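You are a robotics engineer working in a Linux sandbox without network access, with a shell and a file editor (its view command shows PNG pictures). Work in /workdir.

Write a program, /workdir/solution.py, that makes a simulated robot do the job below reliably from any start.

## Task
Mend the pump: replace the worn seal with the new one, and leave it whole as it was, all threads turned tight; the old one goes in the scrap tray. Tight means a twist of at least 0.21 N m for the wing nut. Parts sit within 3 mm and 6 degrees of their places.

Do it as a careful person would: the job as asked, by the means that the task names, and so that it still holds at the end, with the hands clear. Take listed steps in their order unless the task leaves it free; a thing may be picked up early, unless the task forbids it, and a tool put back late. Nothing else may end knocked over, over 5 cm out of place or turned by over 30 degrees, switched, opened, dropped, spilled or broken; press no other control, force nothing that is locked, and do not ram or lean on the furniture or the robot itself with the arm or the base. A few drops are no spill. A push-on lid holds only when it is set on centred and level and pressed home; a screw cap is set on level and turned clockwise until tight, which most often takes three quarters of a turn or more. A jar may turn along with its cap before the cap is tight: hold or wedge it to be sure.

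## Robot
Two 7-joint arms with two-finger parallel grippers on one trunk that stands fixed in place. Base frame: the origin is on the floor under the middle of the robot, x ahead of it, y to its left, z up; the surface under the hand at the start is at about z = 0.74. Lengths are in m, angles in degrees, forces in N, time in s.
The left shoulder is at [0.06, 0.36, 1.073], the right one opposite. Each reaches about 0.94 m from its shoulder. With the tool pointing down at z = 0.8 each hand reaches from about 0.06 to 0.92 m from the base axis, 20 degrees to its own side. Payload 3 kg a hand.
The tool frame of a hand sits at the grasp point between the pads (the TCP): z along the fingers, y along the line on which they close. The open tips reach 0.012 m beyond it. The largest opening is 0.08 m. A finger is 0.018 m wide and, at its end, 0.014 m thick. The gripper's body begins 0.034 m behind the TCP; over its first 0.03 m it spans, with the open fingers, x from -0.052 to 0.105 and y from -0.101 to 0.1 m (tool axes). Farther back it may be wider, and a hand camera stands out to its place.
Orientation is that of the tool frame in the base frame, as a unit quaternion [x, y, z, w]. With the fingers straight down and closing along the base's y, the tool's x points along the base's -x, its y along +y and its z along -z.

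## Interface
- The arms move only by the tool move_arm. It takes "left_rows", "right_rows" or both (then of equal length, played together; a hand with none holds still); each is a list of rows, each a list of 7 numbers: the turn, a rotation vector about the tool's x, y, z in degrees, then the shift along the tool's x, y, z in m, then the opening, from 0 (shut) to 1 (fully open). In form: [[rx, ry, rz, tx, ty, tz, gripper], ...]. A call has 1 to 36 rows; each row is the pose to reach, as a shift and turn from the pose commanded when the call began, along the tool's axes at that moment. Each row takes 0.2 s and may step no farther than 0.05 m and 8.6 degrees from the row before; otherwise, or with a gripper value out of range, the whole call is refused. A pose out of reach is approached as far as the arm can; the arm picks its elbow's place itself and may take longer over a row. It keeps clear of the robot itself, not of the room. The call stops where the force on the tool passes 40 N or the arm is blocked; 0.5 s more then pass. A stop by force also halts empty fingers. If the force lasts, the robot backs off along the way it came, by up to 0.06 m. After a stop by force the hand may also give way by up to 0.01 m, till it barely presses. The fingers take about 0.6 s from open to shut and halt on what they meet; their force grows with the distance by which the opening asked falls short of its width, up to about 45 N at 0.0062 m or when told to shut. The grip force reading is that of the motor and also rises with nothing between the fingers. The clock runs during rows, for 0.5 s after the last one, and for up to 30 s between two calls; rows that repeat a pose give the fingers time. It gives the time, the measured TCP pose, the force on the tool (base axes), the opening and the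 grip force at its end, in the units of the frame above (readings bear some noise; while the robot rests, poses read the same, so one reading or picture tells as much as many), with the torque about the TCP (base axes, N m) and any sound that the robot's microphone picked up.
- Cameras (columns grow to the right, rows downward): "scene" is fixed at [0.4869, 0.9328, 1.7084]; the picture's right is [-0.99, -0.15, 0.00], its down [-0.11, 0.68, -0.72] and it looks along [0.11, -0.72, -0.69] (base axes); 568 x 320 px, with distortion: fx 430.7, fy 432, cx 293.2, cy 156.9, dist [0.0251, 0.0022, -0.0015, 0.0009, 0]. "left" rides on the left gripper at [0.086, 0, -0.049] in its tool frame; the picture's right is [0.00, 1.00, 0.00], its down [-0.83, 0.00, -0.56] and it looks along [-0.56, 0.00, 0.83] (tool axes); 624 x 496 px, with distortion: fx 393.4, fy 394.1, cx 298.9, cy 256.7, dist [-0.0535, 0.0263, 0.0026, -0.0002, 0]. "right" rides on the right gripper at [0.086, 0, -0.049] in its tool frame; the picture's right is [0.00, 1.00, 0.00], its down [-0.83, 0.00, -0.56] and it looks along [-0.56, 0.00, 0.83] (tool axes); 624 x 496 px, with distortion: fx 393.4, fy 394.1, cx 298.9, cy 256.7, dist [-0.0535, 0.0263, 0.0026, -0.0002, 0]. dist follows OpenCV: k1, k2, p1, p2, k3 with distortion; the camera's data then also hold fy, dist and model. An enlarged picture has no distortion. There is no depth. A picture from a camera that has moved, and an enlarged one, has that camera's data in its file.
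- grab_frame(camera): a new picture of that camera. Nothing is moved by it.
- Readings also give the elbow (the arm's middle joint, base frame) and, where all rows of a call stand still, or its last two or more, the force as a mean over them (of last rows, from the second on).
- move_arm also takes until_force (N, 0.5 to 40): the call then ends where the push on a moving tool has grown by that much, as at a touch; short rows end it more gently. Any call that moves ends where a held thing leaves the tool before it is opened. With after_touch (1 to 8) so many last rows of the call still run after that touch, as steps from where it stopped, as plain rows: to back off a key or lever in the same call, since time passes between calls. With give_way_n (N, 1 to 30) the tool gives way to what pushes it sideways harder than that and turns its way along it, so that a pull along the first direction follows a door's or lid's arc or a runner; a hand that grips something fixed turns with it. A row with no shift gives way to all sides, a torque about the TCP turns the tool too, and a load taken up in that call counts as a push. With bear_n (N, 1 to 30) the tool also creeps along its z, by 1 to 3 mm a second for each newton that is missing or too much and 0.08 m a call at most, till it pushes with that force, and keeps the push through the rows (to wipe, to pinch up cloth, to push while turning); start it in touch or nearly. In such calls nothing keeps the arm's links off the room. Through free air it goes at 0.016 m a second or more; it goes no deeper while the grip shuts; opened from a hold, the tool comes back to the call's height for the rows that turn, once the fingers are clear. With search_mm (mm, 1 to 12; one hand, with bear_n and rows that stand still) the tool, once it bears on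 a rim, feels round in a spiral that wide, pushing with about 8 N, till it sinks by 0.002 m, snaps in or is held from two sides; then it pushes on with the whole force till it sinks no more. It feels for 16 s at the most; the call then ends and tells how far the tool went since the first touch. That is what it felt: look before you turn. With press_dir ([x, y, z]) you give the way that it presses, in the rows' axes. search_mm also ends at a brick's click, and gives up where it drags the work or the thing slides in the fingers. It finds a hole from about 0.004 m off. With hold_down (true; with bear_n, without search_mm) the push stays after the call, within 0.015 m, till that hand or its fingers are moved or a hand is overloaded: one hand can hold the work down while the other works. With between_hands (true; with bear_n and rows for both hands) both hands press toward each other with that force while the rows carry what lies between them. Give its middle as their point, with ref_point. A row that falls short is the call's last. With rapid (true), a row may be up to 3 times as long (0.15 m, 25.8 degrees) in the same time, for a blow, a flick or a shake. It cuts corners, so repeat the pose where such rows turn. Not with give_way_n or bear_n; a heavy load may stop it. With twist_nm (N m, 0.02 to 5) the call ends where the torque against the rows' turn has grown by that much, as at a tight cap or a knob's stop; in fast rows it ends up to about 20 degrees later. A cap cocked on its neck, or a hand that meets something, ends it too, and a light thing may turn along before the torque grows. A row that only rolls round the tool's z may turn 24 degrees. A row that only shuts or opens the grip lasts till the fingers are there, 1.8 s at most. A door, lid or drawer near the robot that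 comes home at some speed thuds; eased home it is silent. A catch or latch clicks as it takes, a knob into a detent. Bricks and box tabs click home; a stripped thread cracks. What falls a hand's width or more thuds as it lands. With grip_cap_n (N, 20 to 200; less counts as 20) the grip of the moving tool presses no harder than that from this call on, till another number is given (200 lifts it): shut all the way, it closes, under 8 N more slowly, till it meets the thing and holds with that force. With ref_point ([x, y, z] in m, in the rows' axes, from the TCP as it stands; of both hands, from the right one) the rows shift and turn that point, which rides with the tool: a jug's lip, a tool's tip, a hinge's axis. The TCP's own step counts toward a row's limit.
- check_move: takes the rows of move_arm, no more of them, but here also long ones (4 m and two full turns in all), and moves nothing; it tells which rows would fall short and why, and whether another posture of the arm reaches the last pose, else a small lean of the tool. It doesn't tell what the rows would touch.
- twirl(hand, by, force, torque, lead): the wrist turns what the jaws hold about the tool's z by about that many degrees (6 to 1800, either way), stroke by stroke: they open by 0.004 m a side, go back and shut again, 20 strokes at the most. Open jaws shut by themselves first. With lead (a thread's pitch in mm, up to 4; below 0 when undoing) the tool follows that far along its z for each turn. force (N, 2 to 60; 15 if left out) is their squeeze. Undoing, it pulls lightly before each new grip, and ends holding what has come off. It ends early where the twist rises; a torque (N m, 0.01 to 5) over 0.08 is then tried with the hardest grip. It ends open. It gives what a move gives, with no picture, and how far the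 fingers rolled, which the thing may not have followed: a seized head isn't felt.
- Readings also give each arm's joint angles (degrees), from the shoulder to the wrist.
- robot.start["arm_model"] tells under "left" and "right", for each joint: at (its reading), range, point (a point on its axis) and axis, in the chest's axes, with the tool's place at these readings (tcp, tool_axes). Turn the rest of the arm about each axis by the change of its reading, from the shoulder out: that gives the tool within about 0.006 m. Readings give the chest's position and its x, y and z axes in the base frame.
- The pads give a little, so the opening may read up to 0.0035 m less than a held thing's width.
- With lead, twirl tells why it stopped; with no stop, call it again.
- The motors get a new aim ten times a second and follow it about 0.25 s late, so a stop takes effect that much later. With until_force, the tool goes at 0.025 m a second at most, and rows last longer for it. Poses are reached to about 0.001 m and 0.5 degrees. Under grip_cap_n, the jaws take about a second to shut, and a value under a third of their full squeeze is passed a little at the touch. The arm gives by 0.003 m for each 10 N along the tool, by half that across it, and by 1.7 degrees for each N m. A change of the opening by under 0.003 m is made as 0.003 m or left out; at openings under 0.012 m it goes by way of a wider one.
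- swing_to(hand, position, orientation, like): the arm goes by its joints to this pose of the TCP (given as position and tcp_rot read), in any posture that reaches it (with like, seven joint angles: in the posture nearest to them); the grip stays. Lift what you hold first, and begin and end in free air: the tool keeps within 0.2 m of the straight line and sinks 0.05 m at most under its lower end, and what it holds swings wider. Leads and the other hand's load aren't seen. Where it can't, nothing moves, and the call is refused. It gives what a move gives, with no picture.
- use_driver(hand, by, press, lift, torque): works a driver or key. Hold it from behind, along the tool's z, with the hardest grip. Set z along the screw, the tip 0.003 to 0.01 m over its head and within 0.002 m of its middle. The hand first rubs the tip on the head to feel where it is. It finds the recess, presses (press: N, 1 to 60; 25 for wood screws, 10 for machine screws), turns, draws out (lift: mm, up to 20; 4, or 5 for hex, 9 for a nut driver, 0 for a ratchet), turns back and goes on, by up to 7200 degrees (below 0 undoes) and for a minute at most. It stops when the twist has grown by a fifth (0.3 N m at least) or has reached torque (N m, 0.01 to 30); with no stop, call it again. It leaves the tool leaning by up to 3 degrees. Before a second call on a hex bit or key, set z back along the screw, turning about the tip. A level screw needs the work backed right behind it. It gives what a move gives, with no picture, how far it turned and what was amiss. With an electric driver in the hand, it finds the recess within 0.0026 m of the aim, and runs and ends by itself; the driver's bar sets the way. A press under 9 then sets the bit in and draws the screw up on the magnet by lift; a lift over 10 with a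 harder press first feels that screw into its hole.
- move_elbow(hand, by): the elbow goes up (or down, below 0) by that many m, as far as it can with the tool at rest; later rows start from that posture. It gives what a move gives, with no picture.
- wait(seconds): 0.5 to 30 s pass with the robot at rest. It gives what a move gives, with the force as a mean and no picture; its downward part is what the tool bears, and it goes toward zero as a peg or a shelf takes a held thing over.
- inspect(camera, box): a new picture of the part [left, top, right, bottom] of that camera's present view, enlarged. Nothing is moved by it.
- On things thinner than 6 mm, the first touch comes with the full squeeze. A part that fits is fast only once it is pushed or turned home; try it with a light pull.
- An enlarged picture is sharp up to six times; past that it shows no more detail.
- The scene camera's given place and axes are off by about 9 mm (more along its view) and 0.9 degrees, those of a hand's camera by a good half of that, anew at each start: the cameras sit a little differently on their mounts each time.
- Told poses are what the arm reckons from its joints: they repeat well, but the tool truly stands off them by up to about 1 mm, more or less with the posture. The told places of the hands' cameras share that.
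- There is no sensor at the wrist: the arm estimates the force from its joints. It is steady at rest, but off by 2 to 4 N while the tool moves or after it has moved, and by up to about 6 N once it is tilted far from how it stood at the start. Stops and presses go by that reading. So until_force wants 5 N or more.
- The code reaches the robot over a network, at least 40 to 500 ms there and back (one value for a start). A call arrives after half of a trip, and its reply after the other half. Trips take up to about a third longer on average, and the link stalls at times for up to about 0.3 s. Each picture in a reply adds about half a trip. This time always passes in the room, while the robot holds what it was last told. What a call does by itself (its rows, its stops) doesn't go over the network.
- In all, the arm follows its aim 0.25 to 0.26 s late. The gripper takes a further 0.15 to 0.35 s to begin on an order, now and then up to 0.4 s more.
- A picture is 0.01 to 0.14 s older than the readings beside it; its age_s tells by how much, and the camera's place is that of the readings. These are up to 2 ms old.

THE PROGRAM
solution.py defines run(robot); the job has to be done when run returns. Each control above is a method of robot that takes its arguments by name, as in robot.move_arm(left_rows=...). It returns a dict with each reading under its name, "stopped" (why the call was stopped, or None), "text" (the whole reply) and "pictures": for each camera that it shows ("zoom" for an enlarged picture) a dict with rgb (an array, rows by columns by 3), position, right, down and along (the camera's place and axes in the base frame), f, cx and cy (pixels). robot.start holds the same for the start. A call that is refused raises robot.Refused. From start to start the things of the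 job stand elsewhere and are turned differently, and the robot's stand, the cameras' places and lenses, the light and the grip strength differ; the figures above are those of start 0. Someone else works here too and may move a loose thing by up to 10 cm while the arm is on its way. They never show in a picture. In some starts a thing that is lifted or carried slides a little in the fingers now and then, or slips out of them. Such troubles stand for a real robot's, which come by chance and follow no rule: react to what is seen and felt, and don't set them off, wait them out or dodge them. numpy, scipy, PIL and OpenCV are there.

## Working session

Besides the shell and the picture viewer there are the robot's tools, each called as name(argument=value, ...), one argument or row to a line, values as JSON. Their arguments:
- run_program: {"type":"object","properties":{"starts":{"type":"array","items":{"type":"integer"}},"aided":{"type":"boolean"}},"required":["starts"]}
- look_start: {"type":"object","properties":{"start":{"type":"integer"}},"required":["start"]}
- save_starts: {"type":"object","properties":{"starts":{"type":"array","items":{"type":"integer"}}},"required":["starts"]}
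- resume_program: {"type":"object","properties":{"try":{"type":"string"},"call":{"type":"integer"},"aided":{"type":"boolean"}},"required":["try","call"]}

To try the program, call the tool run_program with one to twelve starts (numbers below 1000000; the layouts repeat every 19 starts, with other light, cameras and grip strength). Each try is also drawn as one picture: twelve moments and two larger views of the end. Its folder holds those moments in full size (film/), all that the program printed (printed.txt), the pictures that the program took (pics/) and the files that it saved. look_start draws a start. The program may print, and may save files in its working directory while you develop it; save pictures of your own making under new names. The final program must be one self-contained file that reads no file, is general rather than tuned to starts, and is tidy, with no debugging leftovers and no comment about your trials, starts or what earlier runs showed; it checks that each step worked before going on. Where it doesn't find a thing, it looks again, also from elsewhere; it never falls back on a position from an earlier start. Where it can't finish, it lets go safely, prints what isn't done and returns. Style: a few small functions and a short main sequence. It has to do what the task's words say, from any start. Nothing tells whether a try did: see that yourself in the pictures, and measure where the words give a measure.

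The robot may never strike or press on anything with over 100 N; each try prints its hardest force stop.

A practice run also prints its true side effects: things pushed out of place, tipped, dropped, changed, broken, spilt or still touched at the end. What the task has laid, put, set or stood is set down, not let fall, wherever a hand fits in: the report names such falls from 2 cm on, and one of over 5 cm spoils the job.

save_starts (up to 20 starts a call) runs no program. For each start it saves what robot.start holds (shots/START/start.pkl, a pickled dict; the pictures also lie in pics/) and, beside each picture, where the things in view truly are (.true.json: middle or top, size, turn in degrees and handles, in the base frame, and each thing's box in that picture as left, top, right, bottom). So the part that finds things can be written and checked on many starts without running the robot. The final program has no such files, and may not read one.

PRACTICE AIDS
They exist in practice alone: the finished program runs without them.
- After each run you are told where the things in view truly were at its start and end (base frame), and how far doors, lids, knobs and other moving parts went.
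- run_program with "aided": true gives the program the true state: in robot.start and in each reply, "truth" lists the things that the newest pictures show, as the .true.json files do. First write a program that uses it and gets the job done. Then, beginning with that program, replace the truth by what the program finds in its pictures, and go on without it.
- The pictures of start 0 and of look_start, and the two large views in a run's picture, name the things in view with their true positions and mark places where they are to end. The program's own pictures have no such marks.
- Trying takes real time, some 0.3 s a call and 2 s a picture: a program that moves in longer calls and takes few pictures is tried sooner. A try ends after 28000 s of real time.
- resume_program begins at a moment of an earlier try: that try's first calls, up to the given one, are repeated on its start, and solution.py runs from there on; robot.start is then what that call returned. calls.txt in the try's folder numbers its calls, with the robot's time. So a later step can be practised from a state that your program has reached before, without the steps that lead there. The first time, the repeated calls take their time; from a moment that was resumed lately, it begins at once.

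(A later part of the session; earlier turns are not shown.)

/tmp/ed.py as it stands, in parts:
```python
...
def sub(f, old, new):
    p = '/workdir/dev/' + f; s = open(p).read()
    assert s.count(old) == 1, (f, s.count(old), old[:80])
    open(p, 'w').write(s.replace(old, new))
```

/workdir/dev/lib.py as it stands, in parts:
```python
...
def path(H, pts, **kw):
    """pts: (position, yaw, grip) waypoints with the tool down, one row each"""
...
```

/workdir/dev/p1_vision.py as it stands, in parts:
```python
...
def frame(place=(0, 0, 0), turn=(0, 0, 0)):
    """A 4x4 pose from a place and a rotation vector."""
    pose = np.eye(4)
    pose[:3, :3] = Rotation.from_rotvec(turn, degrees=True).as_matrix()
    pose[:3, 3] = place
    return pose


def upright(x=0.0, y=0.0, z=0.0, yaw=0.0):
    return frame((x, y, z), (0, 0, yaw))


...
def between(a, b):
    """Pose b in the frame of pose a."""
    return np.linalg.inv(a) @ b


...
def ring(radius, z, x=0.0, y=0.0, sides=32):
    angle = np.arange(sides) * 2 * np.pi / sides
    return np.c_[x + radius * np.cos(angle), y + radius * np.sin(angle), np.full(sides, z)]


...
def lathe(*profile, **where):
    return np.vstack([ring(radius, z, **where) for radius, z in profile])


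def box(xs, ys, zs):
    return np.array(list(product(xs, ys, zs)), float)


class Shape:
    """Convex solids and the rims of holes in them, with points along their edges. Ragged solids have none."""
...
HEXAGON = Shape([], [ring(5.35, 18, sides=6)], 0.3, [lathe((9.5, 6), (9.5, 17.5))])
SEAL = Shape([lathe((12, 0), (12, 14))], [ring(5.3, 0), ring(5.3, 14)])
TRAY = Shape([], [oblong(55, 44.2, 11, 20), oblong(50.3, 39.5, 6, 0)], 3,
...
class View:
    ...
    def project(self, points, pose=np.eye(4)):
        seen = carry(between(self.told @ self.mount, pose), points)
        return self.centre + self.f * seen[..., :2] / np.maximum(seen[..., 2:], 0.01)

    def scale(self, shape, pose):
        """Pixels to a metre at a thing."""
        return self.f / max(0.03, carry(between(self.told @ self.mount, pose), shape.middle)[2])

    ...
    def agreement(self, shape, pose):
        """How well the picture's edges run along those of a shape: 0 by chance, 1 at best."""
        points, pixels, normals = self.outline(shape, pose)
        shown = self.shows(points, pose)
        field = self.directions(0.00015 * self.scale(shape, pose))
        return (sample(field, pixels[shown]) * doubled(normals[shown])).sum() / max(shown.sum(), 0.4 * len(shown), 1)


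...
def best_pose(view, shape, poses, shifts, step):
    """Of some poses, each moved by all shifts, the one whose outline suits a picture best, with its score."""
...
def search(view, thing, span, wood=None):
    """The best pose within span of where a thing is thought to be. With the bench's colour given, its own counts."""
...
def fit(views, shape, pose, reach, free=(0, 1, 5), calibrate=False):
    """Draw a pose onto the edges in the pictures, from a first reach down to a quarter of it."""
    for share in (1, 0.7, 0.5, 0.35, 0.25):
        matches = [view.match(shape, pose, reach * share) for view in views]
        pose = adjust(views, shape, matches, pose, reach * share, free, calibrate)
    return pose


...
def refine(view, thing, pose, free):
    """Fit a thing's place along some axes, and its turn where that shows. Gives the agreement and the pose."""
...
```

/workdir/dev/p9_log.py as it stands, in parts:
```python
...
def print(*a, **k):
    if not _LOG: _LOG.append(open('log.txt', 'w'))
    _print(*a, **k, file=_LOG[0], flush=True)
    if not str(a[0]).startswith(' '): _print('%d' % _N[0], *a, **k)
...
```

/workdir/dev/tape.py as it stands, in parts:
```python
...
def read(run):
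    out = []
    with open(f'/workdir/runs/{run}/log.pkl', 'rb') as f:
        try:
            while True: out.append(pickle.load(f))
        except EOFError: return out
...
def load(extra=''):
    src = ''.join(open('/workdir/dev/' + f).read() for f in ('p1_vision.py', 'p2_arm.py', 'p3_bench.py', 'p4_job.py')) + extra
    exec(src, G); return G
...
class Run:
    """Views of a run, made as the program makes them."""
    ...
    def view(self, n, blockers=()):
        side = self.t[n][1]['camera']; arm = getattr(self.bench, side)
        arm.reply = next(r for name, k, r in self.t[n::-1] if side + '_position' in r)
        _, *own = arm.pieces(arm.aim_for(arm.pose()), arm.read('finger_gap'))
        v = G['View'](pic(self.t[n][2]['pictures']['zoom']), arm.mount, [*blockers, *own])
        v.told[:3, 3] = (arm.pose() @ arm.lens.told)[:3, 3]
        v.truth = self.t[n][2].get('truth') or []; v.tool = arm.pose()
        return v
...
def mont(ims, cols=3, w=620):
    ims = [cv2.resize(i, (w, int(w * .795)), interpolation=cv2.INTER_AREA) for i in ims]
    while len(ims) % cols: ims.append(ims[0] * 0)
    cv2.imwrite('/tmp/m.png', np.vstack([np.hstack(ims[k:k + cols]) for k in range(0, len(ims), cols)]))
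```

```bash
cd /workdir/runs; awk '$1>=190 && $1<=214' 040_start393/log.txt | cut -c1-250; echo; for r in 040_start392 037_start0; do grep -B3 "left the fingers" $r/log.txt | cut -c1-220; done; cat /tmp/ed.py
```

```text
  190 531s l settle<bring n2 [0.6241 0.06   0.8581] [ -0.2   0.  -20. ] F [1.9, 0.6, 0.1] Tz -0.01 gap 0.0232  
  191 swing err [-0.6 -0.3 -0.2] 
  192 536s l lower<slide_on n19 [0.625  0.0601 0.8056] [ -0.2   0.  -20. ] F [0.9, 0.3, 2.3] Tz 0.14 gap 0.0232  
  193 538s l grip<let_go n2 [0.6249 0.0601 0.8056] [ -0.2   0.  -20. ] F [1.0, 0.5, 1.8] Tz 0.11 gap 0.0342  
  194 539s l let_go<leave n3 [0.6246 0.06   0.8557] [ -0.2   0.  -20. ] F [0.9, -0.8, 0.8] Tz -0.12 gap 0.0342  
    195 spot new seal span 0.004 agree 0.80 [0.6244 0.0602 0.7891] yaw 10.0 tilt 0 moved [-0.3  0.3  0. ] TRUE [0.625, 0.06, 0.796] yaw 70.0 tilt 0
  196 542s l travel<take n10 [ 0.5189 -0.0911  0.8287] [ -0.   -0.2 -21.6] F [1.5, 0.2, 2.2] Tz -0.08 gap 0.0291  
  196 hunt impeller from [ 0.4848 -0.1401  0.7401] yaw -2.1 tilt 0
  197 547s l travel<travel n18 [0.3603 0.42   1.0802] [-0.1  0.1  0. ] F [4.7, -2.4, 0.4] Tz -0.03 gap 0.0291  
  198 550s r travel<lookout n11 [ 0.4096 -0.1401  0.9901] [-0.1  0.1  0.1] F [-0.4, 0.2, 1.7] Tz -0.05 gap 0.0795  
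    209 scan impeller span 0.12 tiles 10: 0.54 [ 0.4856 -0.1398  0.7401] yaw -2.0 tilt 0;
  210 558s r travel<lookout n14 [ 0.4739 -0.0959  0.9303] [ -0.2  -0.  -75. ] F [1.9, -0.2, 2.5] Tz -0.05 gap 0.0795  
    211 confirm impeller [ 0.4849 -0.1399  0.7414] yaw -1.3 tilt 0 [0.47 0.58] TRUE [0.485, -0.14, 0.749] yaw -92.0 tilt 0
  212 563s r travel<travel n14 [ 0.3598 -0.4201  1.08  ] [0.  0.2 0. ] F [2.6, 0.9, 0.8] Tz 0.05 gap 0.0795  
  213 569s l travel<take n19 [ 0.4846 -0.1397  0.8114] [0.1 0.2 8.7] F [3.1, 0.0, 1.5] Tz 0.07 gap 0.0291  
    214 spot impeller span 0.008 agree 0.67 [ 0.485  -0.1402  0.7401] yaw -2.0 tilt 0 moved [ 0.1 -0.3  0. ] TRUE [0.485, -0.14, 0.749] yaw -92.0 tilt 0

  55 172s l unscrew<remove n23 [0.6535 0.0555 0.8385] [-0.1 -0.1 80.3] F [-2.8, -2.3, -0.2] Tz 0.06 gap 0.011  
  56 179s l comes_along<unscrew n24 [0.6537 0.0564 0.8429] [-0.2  0.  79.9] F [0.9, -1.0, -0.6] Tz 0.15 gap 0.011  
  57 182s l travel<set_down n19 [0.5234 0.0516 0.7787] [ 0.2 -0.3 -2.4] F [-0.9, 0.5, -1.0] Tz -0.09 gap 0.0  stopped in row 15 (left hand): the held thing left the tool; the commanded pose is now the measured one
Trying again: the wing nut 1 left the fingers
--
  164 489s l lift<prise_off n6 [0.6757 0.0105 0.8646] [  0.   0. -20.] F [-1.7, 0.2, -2.2] Tz -0.12 gap 0.018  
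    165 spot worn seal span 0.004 agree 0.70 [0.6753 0.01   0.7891] yaw 0.0 tilt 0 moved [ 0.  -0.2  0. ] TRUE [0.675, 0.009, 0.796] yaw -93.0 tilt 0
  166 493s l travel<set_down n17 [0.4754 0.1706 0.7837] [ -0.   -0.1 -20. ] F [-1.0, 0.1, 0.9] Tz -0.06 gap 0.0  stopped in row 16 (left hand): the held thing left the tool; the commanded pose is now the measured one
Trying again: the impeller left the fingers
  271 734s l grip<take n2 [0.4156 0.2393 0.7611] [  0.    0.  -16.6] F [-1.0, -0.5, 0.5] Tz 0.23 gap 0.0183  
  272 736s l pick<fetch n3 [0.4151 0.2399 0.7862] [  0.    0.  -16.6] F [-0.2, 0.7, -1.5] Tz 0.16 gap 0.0183  
  273 738s l travel<bring n17 [0.499  0.2139 0.7881] [  0.2   0.4 -17.6] F [0.0, 0.6, 0.1] Tz 0.11 gap 0.0  stopped in row 5 (left hand): the held thing left the tool; the commanded pose is now the measured one
Trying again: the impeller left the fingers
--
  295 769s l grip<take n2 [0.4602 0.226  0.7615] [ 0.2  0.1 -7.5] F [0.7, 1.4, 0.5] Tz 0.2 gap 0.0179  
  296 770s l pick<fetch n3 [0.4599 0.2258 0.7864] [ 0.2  0.1 -7.5] F [0.3, 0.4, -1.6] Tz 0.08 gap 0.0179  
  297 772s l travel<bring n16 [0.5534 0.1971 0.7919] [-0.2  0.1 -8.6] F [-0.4, -0.8, 0.7] Tz 0.1 gap 0.0  stopped in row 6 (left hand): the held thing left the tool; the commanded pose is now the measured one
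Trying again: the impeller left the fingers
import sys
def sub(f, old, new):
    p = '/workdir/dev/' + f; s = open(p).read()
    assert s.count(old) == 1, (f, s.count(old), old[:80])
    open(p, 'w').write(s.replace(old, new))
```

```bash
cd /workdir/dev; python3 - <<'E'
from tape import *
t=read('040_start393')
st=t[0][2]
import pprint
pprint.pprint(st['arm_model']['left'],width=200)
for n in (194,195,196,197):
    print(n,t[n][0],t[n][2].get('left_joint angles'),t[n][2].get('text','')[:600])
E
nproc; free -g
```

```text
{'at': [6.45, 4.92, 2.79, 104.5, -0.25, 70.56, 9.3],
 'axis': [[0.0, 0.0, -1.0], [0.1124, 0.9937, 0.0], [-0.0853, 0.0096, -0.9963], [0.1605, 0.987, -0.0042], [-0.9307, 0.1528, 0.3325], [0.162, 0.9868, -0.0001], [-0.0004, 0.0001, 1.0]],
 'point': [[0.06, 0.36, 0.0], [0.06, 0.36, 0.0], [0.0869, 0.357, 0.3148], [0.1681, 0.3437, 0.3078], [0.5526, 0.281, 0.2579], [0.5526, 0.281, 0.2579], [0.6395, 0.2667, 0.1509]],
 'range': [[-164.0, 164.0], [-99.0, 99.0], [-164.0, 164.0], [6.0, 174.0], [-164.0, 164.0], [-33.0, 179.0], [-209.0, 119.0]],
 'slides': [False, False, False, False, False, False, False],
 'tcp': [0.6395, 0.2667, 0.0509],
 'tool_axes': [[-1.0, 0.0003, -0.0004], [0.0003, 1.0, -0.0001], [0.0004, -0.0001, -1.0]]}
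194 move_arm [155.4, -55.8, -118.1, 103.0, -57.6, 59.4, 40.6] clock: 539.0
left_position: [0.6246, 0.06, 0.8557]
left_tcp_rot: [0.174, 0.985, -0.002, 0.0]
left_wrist_force: [0.9, -0.8, 0.8]
left_wrist_torque: [0.18, 0.19, -0.12]
left_finger_gap: 0.0342
left_finger_force: 0.0
left_joint angles: [155.4, -55.8, -118.1, 103.0, -57.6, 59.4, 40.6]
left_elbow: [0.3479, 0.4122, 1.2191]
right_position: [0.3598, -0.4198, 1.0795]
right_tcp_rot: [0.0, 1.0, -0.001, -0.001]
right_wrist_force: [0.9, 0.5, 1.4]
right_wrist_torque: [0.0, 0.15, -0.04]
right_finger_gap: 0.0339
right_finger_force: 0.0
right_joint angles: [-6.5, -46.0, -4.2, 157.6, -3.4, 68.4, -8.2]
right_elb
195 inspect None 4.32 times; it has an f, cx and cy of its own
196 move_arm [163.6, -97.1, -89.6, 100.1, -97.1, 91.5, 62.0] clock: 542.5
left_position: [0.5189, -0.0911, 0.8287]
left_tcp_rot: [0.187, 0.982, 0.0, 0.002]
left_wrist_force: [1.5, 0.2, 2.2]
left_wrist_torque: [-0.05, 0.14, -0.08]
left_finger_gap: 0.0291
left_finger_force: 0.1
left_joint angles: [163.6, -97.1, -89.6, 100.1, -97.1, 91.5, 62.0]
left_elbow: [0.3839, 0.369, 1.035]
left hand out of reach, approached as far as the arm can: row 7 (row 7: joint 1, 2 at its end (1 is at the shoulder); short by 0.025 m and 0.0 degrees)
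right_position: [0.3597, -0.4199, 1.0795]
right_tcp_rot: [0.0, 1.0, -0.001, 0.0]
right_wrist_force: [1.1, 0.4, 0.0]
right_wrist_to
197 move_arm [62.5, -84.3, -50.7, 151.6, -51.9, 102.2, 40.4] clock: 546.8
left_position: [0.3603, 0.42, 1.0802]
left_tcp_rot: [0.0, 1.0, -0.001, -0.001]
left_wrist_force: [4.7, -2.4, 0.4]
left_mean force: [4.23, -2.24, 0.21]
left_wrist_torque: [0.42, 0.56, -0.03]
left_finger_gap: 0.0291
left_finger_force: 0.1
left_joint angles: [62.5, -84.3, -50.7, 151.6, -51.9, 102.2, 40.4]
left_elbow: [-0.0261, 0.664, 1.156]
right_position: [0.36, -0.4196, 1.0798]
right_tcp_rot: [0.0, 1.0, -0.001, 0.0]
right_wrist_force: [2.3, 1.7, -0.4]
right_mean force: [2.1, 1.68, -0.46]
right_wrist_torque: [-0.16, 0.13, 0.07]
right_finger_gap: 0.0339
right_finger_force: 0.0
right_
2
               total        used        free      shared  buff/cache   available
Mem:               3           0           3           0           0           3
Swap:              0           0           0
```

```bash
cd /workdir/dev; python3 - <<'E'
from tape import *
import glob,os
for d in sorted(glob.glob('/workdir/runs/040_*')+glob.glob('/workdir/runs/039_*')):
    t=read(os.path.basename(d))
    J=np.array([(n,*r['left_joint angles'],*r['left_elbow']) for n,(name,k,r) in enumerate(t) if 'left_joint angles' in r])
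    out=[n for n,(name,k,r) in enumerate(t) if 'out of reach' in r.get('text','')]
    print(d[-12:], 'j1', J[::len(J)//14,1].round().astype(int), 'max|j1|',abs(J[:,1]).max(),'min elbow z',J[:,10].min(), out[:6])
    for n in out[:3]: print('    ',n,t[n][2]['left_joint angles'],re.search('.*out of reach.*',t[n][2]['text'])[0][:200])
E
```

```text
/039_start11 j1 [ 6  0 -8 30 37 15 34 29 23  5  1 16 26  4 43] max|j1| 82.1 min elbow z 1.1102 []
/039_start12 j1 [ 4 28 48 40 40 23 50 43 26 13 23 40  9 23  9] max|j1| 66.7 min elbow z 1.112 []
/039_start18 j1 [  4 -25  -9  32  57  33  71  43  59  84  59  32  58  42  17] max|j1| 112.5 min elbow z 1.2319 []
s/039_start5 j1 [-9 -3 17 32 67 40 58 48 63 55 74 34 38 44 27] max|j1| 92.3 min elbow z 1.205 []
s/039_start7 j1 [   0   -9   12   27   26    5    7   20   20  -34  -86  -91 -119 -108] max|j1| 151.9 min elbow z 1.0096 [317, 460, 481, 511, 536, 544]
     317 [-83.7, -30.6, 135.1, 162.2, 3.1, -32.6, -111.1] left hand out of reach, approached as far as the arm can: row 6 (row 6: joint 6 at its end (1 is at the shoulder); short by 0.003 m and 6.0 degrees)
     460 [-94.1, -98.7, 99.7, 118.6, 129.9, 65.0, -208.9] left hand out of reach, approached as far as the arm can: row 28 (row 28: joint 2, 7 at its end (1 is at the shoulder); short by 0.005 m and 5.0 degrees)
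     481 [-151.9, -32.1, 163.6, 115.0, 38.0, 13.2, -209.0] left hand out of reach, approached as far as the arm can: row 6 (row 6: joint 3, 7 at its end (1 is at the shoulder); short by 0.006 m and 2.0 degrees)
s/039_start8 j1 [15  8 18 36 32 42 43 27 16 13 39 45 40 23 34] max|j1| 45.1 min elbow z 1.1151 []
040_start380 j1 [ -7 -16  17  28  52  69  44  44  29   7  38   2  12 -22] max|j1| 72.4 min elbow z 1.1372 []
040_start385 j1 [ -3 -12  36  43  64  60  50  45  26  31  35 -16   2 -40 -27] max|j1| 83.9 min elbow z 1.2021 []
040_start387 j1 [ 0 -6 38 29 33 42 21 28 53  8 20 32 15 18] max|j1| 53.7 min elbow z 1.1172 []
040_start388 j1 [14  6 23 27 14 25  5 28 12 27 24 17 30  5 -1] max|j1| 47.2 min elbow z 1.087 []
040_start389 j1 [  4  -6  36  42  65  83  36  63  46  35  22   2  14 -22  -5] max|j1| 86.1 min elbow z 1.2041 []
040_start390 j1 [ 7 26 41 29 25 36 14 14 -9  5 -2 10 31 37 26] max|j1| 44.6 min elbow z 1.1221 []
040_start391 j1 [11  3 20 20 25 24 15 22 24 25 24 17 29  2 20] max|j1| 43.0 min elbow z 1.1079 []
040_start392 j1 [  8   1  16  20  36  33 -13  19  41  23  18  35  26  -3  15] max|j1| 58.2 min elbow z 1.127 []
040_start393 j1 [  6  -2  35  53  56  59 145  54  36   5  20  39  15 -13   8] max|j1| 163.6 min elbow z 1.035 [196]
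     196 [163.6, -97.1, -89.6, 100.1, -97.1, 91.5, 62.0] left hand out of reach, approached as far as the arm can: row 7 (row 7: joint 1, 2 at its end (1 is at the shoulder); short by 0.025 m and 0.0 degrees)
040_start394 j1 [  6  -5  39  45  69  74  55  48  29  32  14  27  10 -29 -25] max|j1| 88.3 min elbow z 1.1101 []
040_start396 j1 [ 3 -5 25 33 56 37 35 51 65 38 27 11 28 -7  8] max|j1| 73.6 min elbow z 1.101 []
040_start398 j1 [  3  -8  33  42  68  47  37  57  74   8  23  34  14 -22  -4] max|j1| 98.8 min elbow z 1.1732 []
```

```bash
cd /workdir/dev
grep -h "seal" ../runs/039_start{12,8,5}/log.txt | grep "confirm\|spot\|held" | cut -c1-210 | head -50
```

```text
    27 spot new seal span 0.330 agree 0.87 [ 0.6557 -0.1164  0.7399] yaw 0.0 tilt 0 moved [ -19.2 -127.1    0. ] TRUE [0.655, -0.117, 0.747] yaw -174.0 tilt 0
    27 spot new seal span 0.330 agree 0.92 [ 0.6554 -0.117   0.7399] yaw 0.0 tilt 0 moved [ -19.5 -127.7    0. ] TRUE [0.655, -0.117, 0.747] yaw -174.0 tilt 0
    27 spot new seal span 0.330 agree 0.89 [ 0.6556 -0.1158  0.7399] yaw 0.0 tilt 0 moved [ -19.4 -126.6    0. ] TRUE [0.655, -0.117, 0.747] yaw -174.0 tilt 0
    148 spot worn seal span 0.004 agree 0.65 [0.6752 0.0104 0.7889] yaw -0.0 tilt 0 moved [ 0.3 -0.3  0. ] TRUE [0.675, 0.01, 0.796] yaw -95.0 tilt 0
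    155 spot worn seal span 0.008 agree 0.70 [0.6754 0.0104 0.7889] yaw -0.0 tilt 0 moved [ 0.1 -0.1  0. ] TRUE [0.675, 0.01, 0.796] yaw -95.0 tilt 0
    165 spot worn seal span 0.008 agree 0.65 [0.4341 0.0107 0.7399] yaw -0.1 tilt 0 moved [-1.3  0.1  0. ] TRUE [0.434, 0.01, 0.747] yaw -94.0 tilt 0
    168 spot worn seal span 0.008 agree 0.74 [0.4341 0.0113 0.7399] yaw -0.1 tilt 0 moved [-0.   0.6  0. ] TRUE [0.434, 0.01, 0.747] yaw -94.0 tilt 0
    178 spot worn seal span 0.008 agree 0.71 [ 0.7361 -0.2362  0.7439] yaw 0.0 tilt 0 moved [-1.1  1.7  0. ] TRUE [0.737, -0.237, 0.751] yaw -93.0 tilt 0
    182 spot new seal span 0.008 agree 0.83 [ 0.6552 -0.1161  0.7399] yaw 0.0 tilt 0 moved [-0.2  0.9  0. ] TRUE [0.655, -0.117, 0.747] yaw -174.0 tilt 0
    202 confirm new seal [ 0.6616 -0.0802  0.7407] yaw 36.9 tilt 2 [0.91 0.77] TRUE [0.661, -0.081, 0.747] yaw -165.0 tilt 0
    204 spot new seal span 0.008 agree 0.85 [ 0.6615 -0.0797  0.7399] yaw 36.9 tilt 0 moved [-0.1  0.5  0. ] TRUE [0.661, -0.081, 0.747] yaw -165.0 tilt 0
    229 confirm new seal [ 0.6099 -0.1047  0.753 ] yaw 152.1 tilt 90 [0.58 0.45] TRUE [0.613, -0.099, 0.751] yaw 153.0 tilt 90
    232 spot new seal span 0.008 agree 0.60 [ 0.6096 -0.1055  0.753 ] yaw 154.7 tilt 90 moved [-0.3 -0.8  0. ] TRUE [0.613, -0.099, 0.751] yaw 153.0 tilt 90
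    247 confirm new seal [ 0.614  -0.1774  0.7527] yaw -108.5 tilt 91 [0.58 0.44] TRUE [0.607, -0.175, 0.751] yaw 70.0 tilt 90
    251 spot new seal span 0.008 agree 0.64 [ 0.6134 -0.1775  0.7527] yaw -109.6 tilt 91 moved [-0.5 -0.1  0. ] TRUE [0.607, -0.175, 0.751] yaw 70.0 tilt 90
    263 confirm new seal [ 0.5618 -0.1618  0.7404] yaw -94.2 tilt 3 [0.93 0.45] TRUE [0.561, -0.163, 0.747] yaw 117.0 tilt 0
    266 spot new seal span 0.008 agree 0.80 [ 0.5609 -0.1619  0.7399] yaw -94.2 tilt 0 moved [-0.9 -0.1  0. ] TRUE [0.561, -0.163, 0.747] yaw 117.0 tilt 0
    273 held new seal agree 0.50 [0.6749 0.011  0.8409] yaw -90.0 tilt 0 TRUE [0.675, 0.01, 0.848] yaw 122.0 tilt 0
    279 spot new seal span 0.004 agree 0.85 [0.6749 0.0106 0.7889] yaw -90.0 tilt 0 moved [-0.1 -0.1  0. ] TRUE [0.675, 0.01, 0.796] yaw 122.0 tilt 0
    27 spot new seal span 0.330 agree 0.88 [ 0.6779 -0.1285  0.7402] yaw 0.0 tilt 0 moved [ -47.2 -138.7    0. ] TRUE [0.677, -0.128, 0.747] yaw 56.0 tilt 0
    27 spot new seal span 0.330 agree 0.92 [ 0.6777 -0.1277  0.7402] yaw 0.0 tilt 0 moved [ -47.4 -137.9    0. ] TRUE [0.677, -0.128, 0.747] yaw 56.0 tilt 0
    27 spot new seal span 0.330 agree 0.86 [ 0.6777 -0.1275  0.7402] yaw 0.0 tilt 0 moved [ -47.4 -137.7    0. ] TRUE [0.677, -0.128, 0.747] yaw 56.0 tilt 0
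    147 spot worn seal span 0.004 agree 0.75 [0.7248 0.0099 0.7892] yaw -0.0 tilt 0 moved [-0.3 -0.3  0. ] TRUE [0.725, 0.01, 0.796] yaw -91.0 tilt 0
    154 spot worn seal span 0.008 agree 0.74 [0.7248 0.0102 0.7892] yaw -0.0 tilt 0 moved [-0.   0.3  0. ] TRUE [0.725, 0.01, 0.796] yaw -91.0 tilt 0
    168 confirm worn seal [0.6227 0.01   0.7401] yaw -23.8 tilt 1 [0.7  0.75] TRUE [0.622, 0.01, 0.747] yaw -91.0 tilt 0
    170 spot worn seal span 0.008 agree 0.72 [0.6226 0.0101 0.7402] yaw -23.8 tilt 0 moved [-0.2  0.2  0. ] TRUE [0.622, 0.01, 0.747] yaw -91.0 tilt 0
    192 confirm worn seal [ 0.6284 -0.0074  0.7517] yaw -1.6 tilt 89 [0.61 0.57] TRUE [0.628, -0.015, 0.751] yaw 179.0 tilt 90
    197 confirm worn seal [ 0.628  -0.0212  0.7519] yaw 178.9 tilt 90 [0.72 0.59] TRUE [0.628, -0.015, 0.751] yaw 179.0 tilt 90
    202 confirm worn seal [ 0.6281 -0.0214  0.752 ] yaw 178.7 tilt 90 [0.7  0.58] TRUE [0.628, -0.015, 0.751] yaw 179.0 tilt 90
    207 confirm worn seal [ 0.6281 -0.0214  0.7521] yaw 178.9 tilt 90 [0.7  0.58] TRUE [0.628, -0.015, 0.751] yaw 179.0 tilt 90
    212 confirm worn seal [ 0.6279 -0.0211  0.7516] yaw 179.1 tilt 90 [0.72 0.57] TRUE [0.628, -0.015, 0.751] yaw 179.0 tilt 90
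    217 confirm worn seal [ 0.6283 -0.0072  0.7518] yaw -1.2 tilt 90 [0.68 0.57] TRUE [0.628, -0.015, 0.751] yaw 179.0 tilt 90
    222 confirm worn seal [ 0.6283 -0.0073  0.7523] yaw -1.3 tilt 91 [0.65 0.56] TRUE [0.628, -0.015, 0.751] yaw 179.0 tilt 90
    227 confirm worn seal [ 0.6285 -0.0075  0.7519] yaw -1.3 tilt 90 [0.7  0.57] TRUE [0.628, -0.015, 0.751] yaw 179.0 tilt 90
    27 spot new seal span 0.330 agree 0.92 [0.5111 0.1599 0.7398] yaw 0.0 tilt 0 moved [-113.6  -50.9    0. ] TRUE [0.511, 0.159, 0.747] yaw 53.0 tilt 0
    27 spot new seal span 0.330 agree 0.92 [0.5109 0.1595 0.7398] yaw 0.0 tilt 0 moved [-113.9  -51.2    0. ] TRUE [0.511, 0.159, 0.747] yaw 53.0 tilt 0
    27 spot new seal span 0.330 agree 0.91 [0.5109 0.16   0.7398] yaw 0.0 tilt 0 moved [-113.9  -50.8    0. ] TRUE [0.511, 0.159, 0.747] yaw 53.0 tilt 0
    171 spot worn seal span 0.004 agree 0.69 [0.6249 0.2107 0.7888] yaw 0.1 tilt 0 moved [ 0.1 -0.1  0. ] TRUE [0.625, 0.21, 0.796] yaw -93.0 tilt 0
    179 spot worn seal span 0.008 agree 0.73 [0.6251 0.211  0.7888] yaw 0.1 tilt 0 moved [0.2 0.4 0. ] TRUE [0.625, 0.21, 0.796] yaw -93.0 tilt 0
    189 spot worn seal span 0.008 agree 0.64 [ 0.6215 -0.0058  0.7438] yaw -0.0 tilt 0 moved [-0.2  0.2  0. ] TRUE [0.622, -0.007, 0.751] yaw -92.0 tilt 0
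    192 spot new seal span 0.008 agree 0.86 [0.5106 0.1599 0.7398] yaw 0.0 tilt 0 moved [-0.2  0.4  0. ] TRUE [0.511, 0.159, 0.747] yaw 53.0 tilt 0
    226 confirm new seal [0.7164 0.2009 0.757 ] yaw -179.0 tilt 90 [0.57 0.02] TRUE [0.535, -0.031, 0.747] yaw -19.0 tilt 0
    228 confirm new seal [0.7197 0.2011 0.77  ] yaw -178.6 tilt 91 [0.46 0.03] TRUE [0.535, -0.031, 0.747] yaw -19.0 tilt 0
    230 confirm new seal [0.7266 0.2152 0.7614] yaw -178.3 tilt 91 [0.54 0.01] TRUE [0.535, -0.031, 0.747] yaw -19.0 tilt 0
    232 confirm new seal [0.7308 0.2153 0.7567] yaw -178.2 tilt 91 [0.55 0.01] TRUE [0.535, -0.031, 0.747] yaw -19.0 tilt 0
    234 confirm new seal [0.6068 0.2467 0.7962] yaw -161.5 tilt 90 [0.26 0.03] TRUE [0.535, -0.031, 0.747] yaw -19.0 tilt 0
    236 confirm new seal [0.6045 0.246  0.7874] yaw -153.7 tilt 89 [0.26 0.04] TRUE [0.535, -0.031, 0.747] yaw -19.0 tilt 0
    254 confirm new seal [0.6158 0.1264 0.7548] yaw 90.4 tilt 89 [0.65 0.1 ] TRUE [0.535, -0.031, 0.747] yaw -19.0 tilt 0
    256 confirm new seal [0.6158 0.126  0.7513] yaw 89.8 tilt 89 [0.49 0.18] TRUE [0.535, -0.031, 0.747] yaw -19.0 tilt 0
    258 confirm new seal [0.6063 0.1559 0.8188] yaw -94.6 tilt 89 [0.29 0.04] TRUE [0.535, -0.031, 0.747] yaw -19.0 tilt 0
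```

```bash
cd /workdir/dev; cat > /tmp/seal.py <<'E'
from tape import *; globals().update(load())
R=Run('039_start12'); R8=Run('039_start8')
def tp(v,name):
    t=[t for t in v.truth if t['name']==name][0]
    return frame(t['centre'])@upright(yaw=t['yaw'])@frame(turn=(t['tilt'],0,0))@upright(z=-.007), t
ims=[]
for r,n,name in ((R,229,'new seal'),(R,232,'new seal'),(R,251,'new seal'),(R,204,'new seal'),(R8,192,'worn seal'),(R8,170,'worn seal')):
    v=r.view(n); p,t=tp(v,name); print(t)
    c=v.project(np.array(t['centre'])); s=v.scale(SEAL,p)*.021
    im=np.clip(np.exp(v.log)-12,0,255).astype(np.uint8)[...,::-1]
    im=cv2.getRectSubPix(im,(int(2*s*1.25),int(2*s)),tuple(map(float,c)))
    ims.append(cv2.resize(im,(620,493),interpolation=cv2.INTER_CUBIC))
mont(ims,3,560)
E
python3 /tmp/seal.py 2>&1 || (cd /workdir/dev; PYTHONPATH=. python3 /tmp/seal.py)
```

```text
Traceback (most recent call last):
  File "/tmp/seal.py", line 1, in <module>
    from tape import *; globals().update(load())
    ^^^^^^^^^^^^^^^^^^
ModuleNotFoundError: No module named 'tape'Traceback (most recent call last):
  File "/tmp/seal.py", line 1, in <module>
    from tape import *; globals().update(load())
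    ^^^^^^^^^^^^^^^^^^
  File "/workdir/dev/tape.py", line 1, in <module>
    import pickle, numpy as np, cv2
ModuleNotFoundError: No module named 'cv2'
```

View /tmp/m.png

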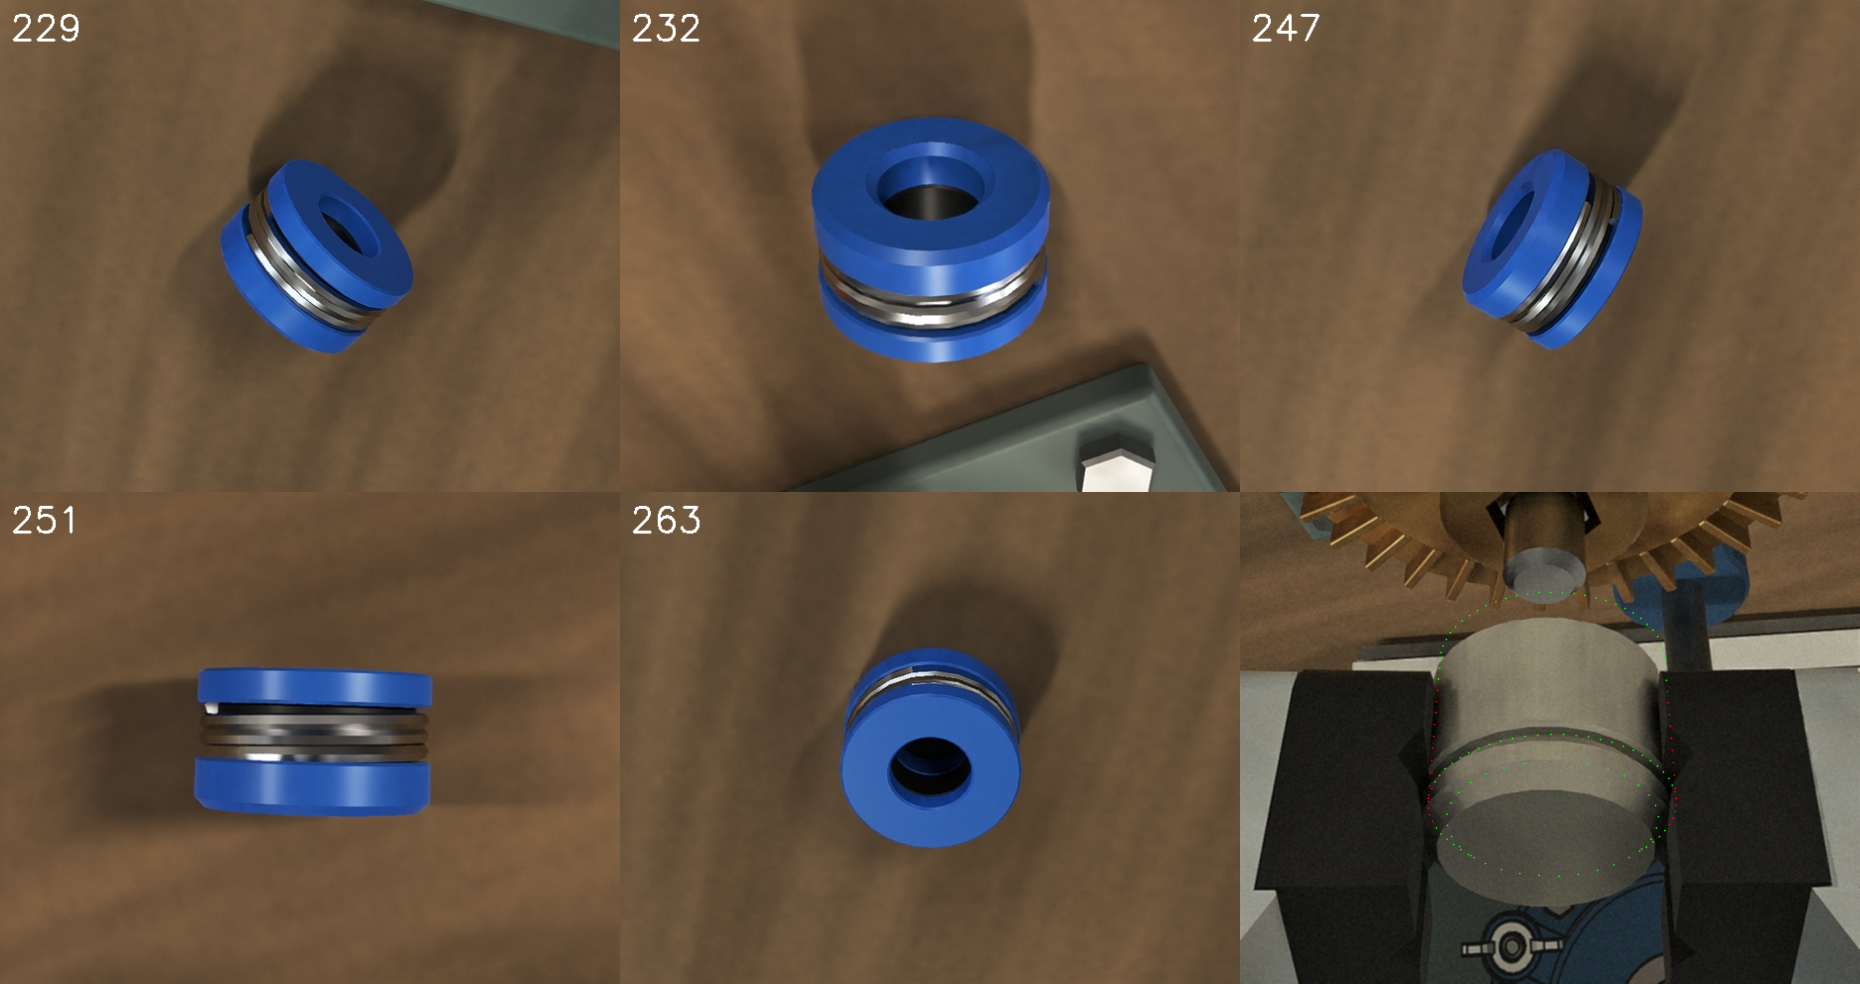

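```bash
cd /workdir/dev; python3 - <<'E'
from tape import *; globals().update(load())
import itertools
def mk(rb=6.2,rt=5.3,h1=5,h2=10.6,c=1):
    return Shape([lathe((12-c, 0), (12, c), (12, h1)), lathe((12, h2), (12, 14))], [ring(rb, 0), ring(rt, 14)], ragged=[lathe((11.3, h1), (11.3, h2))])
FL=frame((0,0,.014),(180,0,0))
R=Run('039_start12'); R8=Run('039_start8')
def tp(v,name):
    t=[t for t in v.truth if t['name']==name][0]
    return frame(t['centre'])@upright(yaw=t['yaw'])@frame(turn=(t['tilt'],0,0))@upright(z=-.007), t
cases=[(R,n,'new seal') for n in (182,202,204,229,232,247,251,263,266,279)]+[(R8,n,'worn seal') for n in (154,168,170,192,197,202,207)]
for S in (SEAL,mk(),mk(h1=5.3,h2=10.5),mk(rb=5.1,rt=5.1)):
  print()
  for r,n,name in cases:
    v=r.view(n); p,t=tp(v,name); out=[]
    for q in (p,p@FL):
        q=fit([v],S,q,.0015,(0,1)); q=fit([v],S,q,.001,(0,1,3,4,5)); out.append(v.agreement(S,q))
    print('%d:%d %.2f/%.2f'%(n,t['tilt'],*out),end=' | ')
E
```

```text
182:0 0.83/0.83 | 202:0 0.87/0.86 | 204:0 0.85/0.86 | 229:90 0.64/0.64 | 232:90 0.72/0.72 | 247:90 0.48/0.49 | 251:90 0.73/0.75 | 263:0 0.92/0.91 | 266:0 0.81/0.81 | 279:0 0.69/0.69 | 154:0 0.58/0.58 | 168:0 0.72/0.72 | 170:0 0.74/0.74 | 192:90 0.60/0.60 | 197:90 0.60/0.61 | 202:90 0.59/0.60 | 207:90 0.59/0.60 | 
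182:0 0.91/0.65 | 202:0 0.58/0.53 | 204:0 0.92/0.65 | 229:90 0.82/0.50 | 232:90 0.79/0.81 | 247:90 0.76/0.44 | 251:90 0.76/0.27 | 263:0 0.91/0.66 | 266:0 0.89/0.65 | 279:0 0.80/0.62 | 154:0 0.65/0.45 | 168:0 0.72/0.52 | 170:0 0.74/0.35 | 192:90 0.39/0.61 | 197:90 0.40/0.61 | 202:90 0.39/0.60 | 207:90 0.39/0.60 | 
182:0 0.90/0.67 | 202:0 0.58/0.54 | 204:0 0.91/0.65 | 229:90 0.84/0.51 | 232:90 0.79/0.83 | 247:90 0.70/0.52 | 251:90 0.75/0.40 | 263:0 0.89/0.66 | 266:0 0.89/0.65 | 279:0 0.78/0.62 | 154:0 0.63/0.46 | 168:0 0.70/0.52 | 170:0 0.74/0.32 | 192:90 0.41/0.66 | 197:90 0.41/0.67 | 202:90 0.41/0.67 | 207:90 0.41/0.66 | 
182:0 0.86/0.63 | 202:0 0.58/0.57 | 204:0 0.87/0.66 | 229:90 0.82/0.53 | 232:90 0.72/0.77 | 247:90 0.67/0.43 | 251:90 0.76/0.26 | 263:0 0.86/0.64 | 266:0 0.84/0.64 | 279:0 0.81/0.61 | 154:0 0.62/0.47 | 168:0 0.68/0.52 | 170:0 0.69/0.34 | 192:90 0.38/0.57 | 197:90 0.42/0.57 | 202:90 0.38/0.58 | 207:90 0.37/0.58 | 
```

```bash
cd /workdir/dev; grep -h "calib" ../runs/039_start7/log.txt | cut -c1-220; grep -h -B9 "held retainer" ../runs/039_start7/log.txt | grep "spot\|held\|grip\|swing" | cut -c1-200; grep -h "held" ../runs/040_*/log.txt | awk '{n=$3; for(i=1;i<=NF;i++) if($i=="agree") a=$(i+1); s[n]=s[n]" "a} END{for(k in s) print k, s[k]}'
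```

```text
  8 16s l calibrate_left<survey n6 [ 0.6639 -0.0219  1.0595] [ 0.1 -0.  -0.1] F [1.6, -1.4, -1.6] Tz 0.05 gap 0.0799  
  10 18s l calibrate_left<survey n8 [0.6643 0.2387 1.0604] [ 0.   0.  -0.1] F [2.8, -2.3, 0.9] Tz -0.07 gap 0.0799  
  12 22s l calibrate_left<survey n11 [0.6943 0.138  0.9402] [ 0.2  0.1 69.6] F [0.6, -0.8, 1.4] Tz -0.09 gap 0.0799  
  14 25s l calibrate_left<survey n11 [0.6849 0.1084 0.94  ] [-0.  -0.1 -0.2] F [-0.1, -1.5, -0.8] Tz -0.01 gap 0.0799  
  16 28s l calibrate_left<survey n13 [0.7244 0.0779 0.94  ] [  0.2   0.1 -80. ] F [0.8, -1.0, -1.1] Tz -0.01 gap 0.0799  
  18 32s l calibrate_left<survey n14 [0.7247 0.1085 0.9506] [  -0.1   -0.2 -170.1] F [0.6, -2.7, 1.1] Tz 0.01 gap 0.0799  
  20 35s l calibrate_left<survey n10 [0.7247 0.1081 0.8999] [  -0.1    0.2 -110.2] F [1.0, -0.1, -1.5] Tz 0.06 gap 0.0799  
  22 40s l calibrate_left<survey n20 [0.7244 0.1084 0.9005] [ 0.  0. 20.] F [1.6, -1.6, 0.9] Tz 0.0 gap 0.0799  
    23 calib [0.7248 0.1083 0.74  ] yaw -0.2 tilt 0 mount [-0.4026 -3.8663  0.3868] [-0.3181  0.6462  0.2844] [0.57 0.58 0.58 0.55 0.59 0.58 0.55 0.5 ] 
  24 47s l feel_height<calibrate_left n2 [0.7246 0.1084 0.8791] [ 0.1  0.1 20. ] F [2.2, -2.2, -1.2] Tz 0.02 gap 0.0216  
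  27 51s l feel_height<calibrate_left n3 [0.7245 0.109  0.916 ] [ 0.1 -0.3 20. ] F [0.5, -0.6, -0.9] Tz -0.02 gap 0.0216  
    27 calib [0.7248 0.1083 0.74  ] yaw -0.2 tilt 0 mount [-0.3951 -3.8671  0.388 ] [-0.3193  0.6443  0.2837] [0.57 0.58 0.58 0.55 0.59 0.58 0.55 0.5 ] 
  29 70s r travel<calibrate_right n16 [ 0.6747 -0.0615  0.9595] [-0.2  0.  79.9] F [1.1, 1.3, 0.7] Tz -0.06 gap 0.0799  
  31 73s r travel<calibrate_right n8 [0.5849 0.0084 0.9602] [-0.   0.1 50.2] F [0.3, 1.6, 1.3] Tz -0.06 gap 0.0799  
  33 75s r travel<calibrate_right n8 [0.5854 0.0081 0.9599] [ 0.1  0.1 15.1] F [0.0, 0.3, 0.6] Tz 0.07 gap 0.0799  
    34 calib [0.7248 0.1083 0.74  ] yaw -0.2 tilt 0 mount [-1.8797 -0.4016  9.3218] [0.0381 0.5367 0.7336] [0.61 0.6  0.6 ] 
    340 spot retainer span 0.008 agree 0.80 [0.4261 0.0685 0.74  ] yaw -110.7 tilt 0 moved [ 0.7 -0.6  0. ] TRUE [0.426, 0.07, 0.747] yaw 122.0 tilt 0
  342 swing err [-0.5  0.4 -0.4] 
  344 826s l grip<take n2 [0.426  0.0685 0.7547] [ -0.1   0.1 -20.7] F [-0.5, -2.6, 1.5] Tz 0.04 gap 0.017  
    347 held retainer agree 0.26 [0.724  0.1088 0.8407] yaw -110.3 tilt 0 TRUE [0.724, 0.111, 0.846] yaw 122.0 tilt 0
    359 spot retainer span 0.008 agree 0.82 [0.5451 0.2083 0.74  ] yaw -111.8 tilt 0 moved [ 1.1 -0.5  0. ] TRUE [0.544, 0.21, 0.747] yaw 123.0 tilt 0
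  361 swing err [-0.3 -0.2 -0.4] 
  363 862s l grip<take n2 [0.5452 0.2086 0.7546] [ -0.1   0.  -21.8] F [0.5, -2.0, -0.3] Tz 0.05 gap 0.017  
    366 held retainer agree 0.26 [0.7248 0.1085 0.8413] yaw -110.0 tilt 0 TRUE [0.724, 0.11, 0.847] yaw 124.0 tilt 0
    393 spot retainer span 0.008 agree 0.81 [0.5445 0.2079 0.74  ] yaw -109.6 tilt 0 moved [0.5 0.1 0. ] TRUE [0.544, 0.21, 0.747] yaw 124.0 tilt 0
  395 swing err [-0.3 -0.   0.2] 
  397 921s l grip<take n2 [0.5446 0.2084 0.7544] [  0.    0.2 -19.5] F [1.4, -2.3, 0.6] Tz 0.02 gap 0.017  
    400 held retainer agree 0.24 [0.7248 0.108  0.8415] yaw -110.0 tilt 0 TRUE [0.725, 0.11, 0.847] yaw 124.0 tilt 0
    428 spot retainer span 0.008 agree 0.83 [0.5456 0.2082 0.74  ] yaw -109.5 tilt 0 moved [ 0.3 -0.1  0. ] TRUE [0.545, 0.21, 0.747] yaw 137.0 tilt 0
  430 swing err [-0.2  0.  -0. ] 
  432 977s l grip<take n2 [0.5455 0.2083 0.7544] [ -0.2   0.  -19.3] F [0.8, -0.6, -0.4] Tz 0.09 gap 0.0165  
    435 held retainer agree 0.36 [0.7247 0.1087 0.8412] yaw -110.3 tilt 0 TRUE [0.724, 0.111, 0.847] yaw 136.0 tilt 0
new  0.52 0.46 0.34 0.55 0.43 0.41 0.55 0.47 0.54 0.53 0.44 0.38
l  0.50 0.44 0.44 0.44 0.44 0.44 0.50 0.50
wing  0.56 0.59 0.45 0.59 0.62 0.57 0.57 0.56 0.55 0.59 0.61 0.54 0.48 0.62 0.50 0.43 0.44 0.58 0.60 0.50 0.41 0.45 0.36 0.48 0.55 0.51 0.54 0.46 0.36 0.34 0.57 0.40 0.50 0.57 0.47
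retainer  0.54 0.53 0.56 0.49 0.52 0.48 0.40 0.34 0.51 0.61 0.42 0.39
impeller  0.61 0.65 0.55 0.57 0.58 0.60 0.56 0.52 0.57 0.56 0.47 0.42
casing  0.52 0.58 0.62 0.62 0.64 0.50 0.58 0.59 0.58 0.54 0.55 0.53
```

```bash
cd /workdir/dev; python3 - <<'E'
import sys; sys.path.insert(0,'/tmp')
from ed import sub
sub('p1_vision.py',"SEAL = Shape([lathe((12, 0), (12, 14))], [ring(5.3, 0), ring(5.3, 14)])",
"""SEAL = Shape([lathe((11, 0), (12, 1), (12, 5)), lathe((12, 10.6), (12, 14))], [ring(6.2, 0), ring(5.3, 14)],
             ragged=[lathe((11.3, 5), (11.3, 10.6))])""")
E
cat > t_held.py <<'E'
from tape import *; globals().update(load())
import glob,os,sys
for d in ['/workdir/runs/039_start7']+sorted(glob.glob('/workdir/runs/040_*')):
    R=Run(os.path.basename(d)); print(d[-8:],end=' ')
    for m in re.finditer(r'(\d+) held (.*?) agree (\S+) \[(.*?)\] yaw (\S+)',R.log):
        v=R.view(int(m[1])); thing=R.bench.things[m[2]]
        hold=between(v.tool,upright(*np.array(m[4].split(),float),float(m[5]))); hold[:2,3]=0
        v.told=between(v.tool,v.told); v.blockers=[replace(b,pose=between(v.tool,b.pose)) for b in v.blockers]
        slides=box((0,),np.arange(-.0015,.0016,.0005),np.arange(-.003,.0061,.0005))
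        a,p=refine(v,thing,best_pose(v,thing.shape,[hold],slides,.0005)[1],(1,2))
        print('%s %s>%.2f y%+.1f z%+.1f|'%(m[2][:3],m[3][1:],a,p[1,3]*1000,(p[2,3]-thing.grip)*1000),end='')
    print()
E
python3 t_held.py
```

```text
9_start7 new .39>0.63 y-0.4 z-0.3|imp .49>0.54 y-0.4 z-0.2|ret .26>0.49 y-0.5 z-0.3|ret .26>0.49 y-0.6 z-0.5|ret .24>0.49 y-0.6 z-0.6|ret .36>0.54 y-0.4 z-0.6|cas .38>0.54 y-0.8 z-0.2|
start380 new .52>0.62 y-0.0 z-0.6|imp .61>0.58 y-0.1 z+0.2|ret .54>0.55 y+0.1 z-0.1|cas .52>0.55 y-0.1 z-0.2|win .56>0.57 y-0.0 z+0.3|win .59>0.60 y-0.1 z+0.8|win .45>0.52 y-0.2 z-0.7|
start385 new .46>0.64 y+0.3 z-0.8|imp .65>0.62 y-0.1 z-0.3|ret .53>0.51 y+0.2 z-0.2|cas .58>0.58 y+0.1 z+0.1|win .59>0.58 y+0.1 z-0.3|win .62>0.63 y-0.1 z+0.3|win .57>0.59 y-0.1 z+0.1|
start387 new .34>0.63 y+0.2 z-0.2|imp .55>0.58 y+0.1 z-0.5|ret .56>0.57 y+0.1 z+0.0|cas .62>0.62 y+0.1 z-0.1|win .57>0.57 y+0.1 z-0.2|win .56>0.57 y+0.0 z-0.1|win .55>0.55 y-0.0 z+0.5|
start388 new .55>0.67 y+0.0 z+0.3|imp .57>0.57 y+0.0 z-0.7|ret .49>0.48 y+0.0 z-0.0|cas .62>0.64 y-0.3 z-0.0|win .59>0.59 y+0.1 z+0.5|win .61>0.64 y+0.1 z+0.1|win .54>0.57 y+0.1 z+0.6|
start389 new .43>0.63 y+0.2 z-0.9|imp .58>0.60 y+0.1 z-0.4|ret .52>0.55 y+0.1 z-0.6|cas .64>0.65 y-0.1 z-0.2|win .48>0.52 y+0.1 z-0.5|win .62>0.60 y-0.1 z-0.7|win .50>0.52 y+0.1 z+0.0|
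start390 new .41>0.64 y+0.4 z+0.3|imp .60>0.65 y+0.2 z-0.4|ret .48>0.56 y+0.2 z+0.8|cas .50>0.51 y+0.1 z-0.8|win .43>0.53 y+0.2 z-0.1|win .44>0.61 y+0.4 z-0.3|
start391 new .55>0.62 y+0.1 z+0.4|imp .56>0.57 y-0.0 z+0.2|ret .40>0.40 y+0.0 z-1.0|cas .58>0.57 y-0.0 z-0.1|win .58>0.54 y+0.2 z-0.5|win .60>0.64 y+0.2 z-0.6|win .50>0.52 y+0.3 z+0.0|
start392 new .47>0.63 y+0.2 z-0.3|imp .52>0.54 y+0.3 z+3.0|ret .34>0.47 y+0.5 z+0.2|cas .59>0.60 y+0.2 z+0.5|win .41>0.54 y+0.4 z-0.4|win .45>0.61 y+0.4 z-0.3|win .36>0.49 y+0.4 z+0.1|
start393 new .54>0.65 y-0.1 z+0.2|imp .57>0.57 y-0.1 z+0.3|ret .51>0.58 y-0.3 z-0.0|cas .58>0.59 y-0.2 z+0.1|win .48>0.56 y-0.2 z+0.1|win .55>0.59 y-0.1 z-0.1|win .51>0.55 y-0.2 z+0.2|
start394 new .53>0.67 y+0.1 z+0.2|imp .56>0.57 y-0.0 z-0.5|ret .61>0.60 y-0.1 z+0.1|cas .54>0.56 y-0.3 z-0.5|win .54>0.54 y+0.0 z+0.2|win .46>0.54 y-0.2 z-0.4|win .36>0.51 y-0.5 z+0.3|
start396 new .44>0.66 y+0.4 z-0.4|imp .47>0.55 y+0.2 z-0.6|ret .42>0.58 y+0.3 z-0.3|cas .55>0.58 y+0.3 z-0.3|win .34>0.55 y+0.3 z+0.0|win .57>0.59 y+0.1 z+0.1|win .40>0.46 y+0.3 z-0.3|
start398 new .38>0.63 y+0.4 z-0.6|imp .42>0.63 y+0.5 z-0.6|ret .39>0.54 y+0.5 z-0.2|cas .53>0.52 y-0.0 z-1.2|win .50>0.55 y+0.4 z+0.2|win .57>0.56 y+0.0 z-0.9|win .47>0.47 y+0.0 z-0.1|
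```

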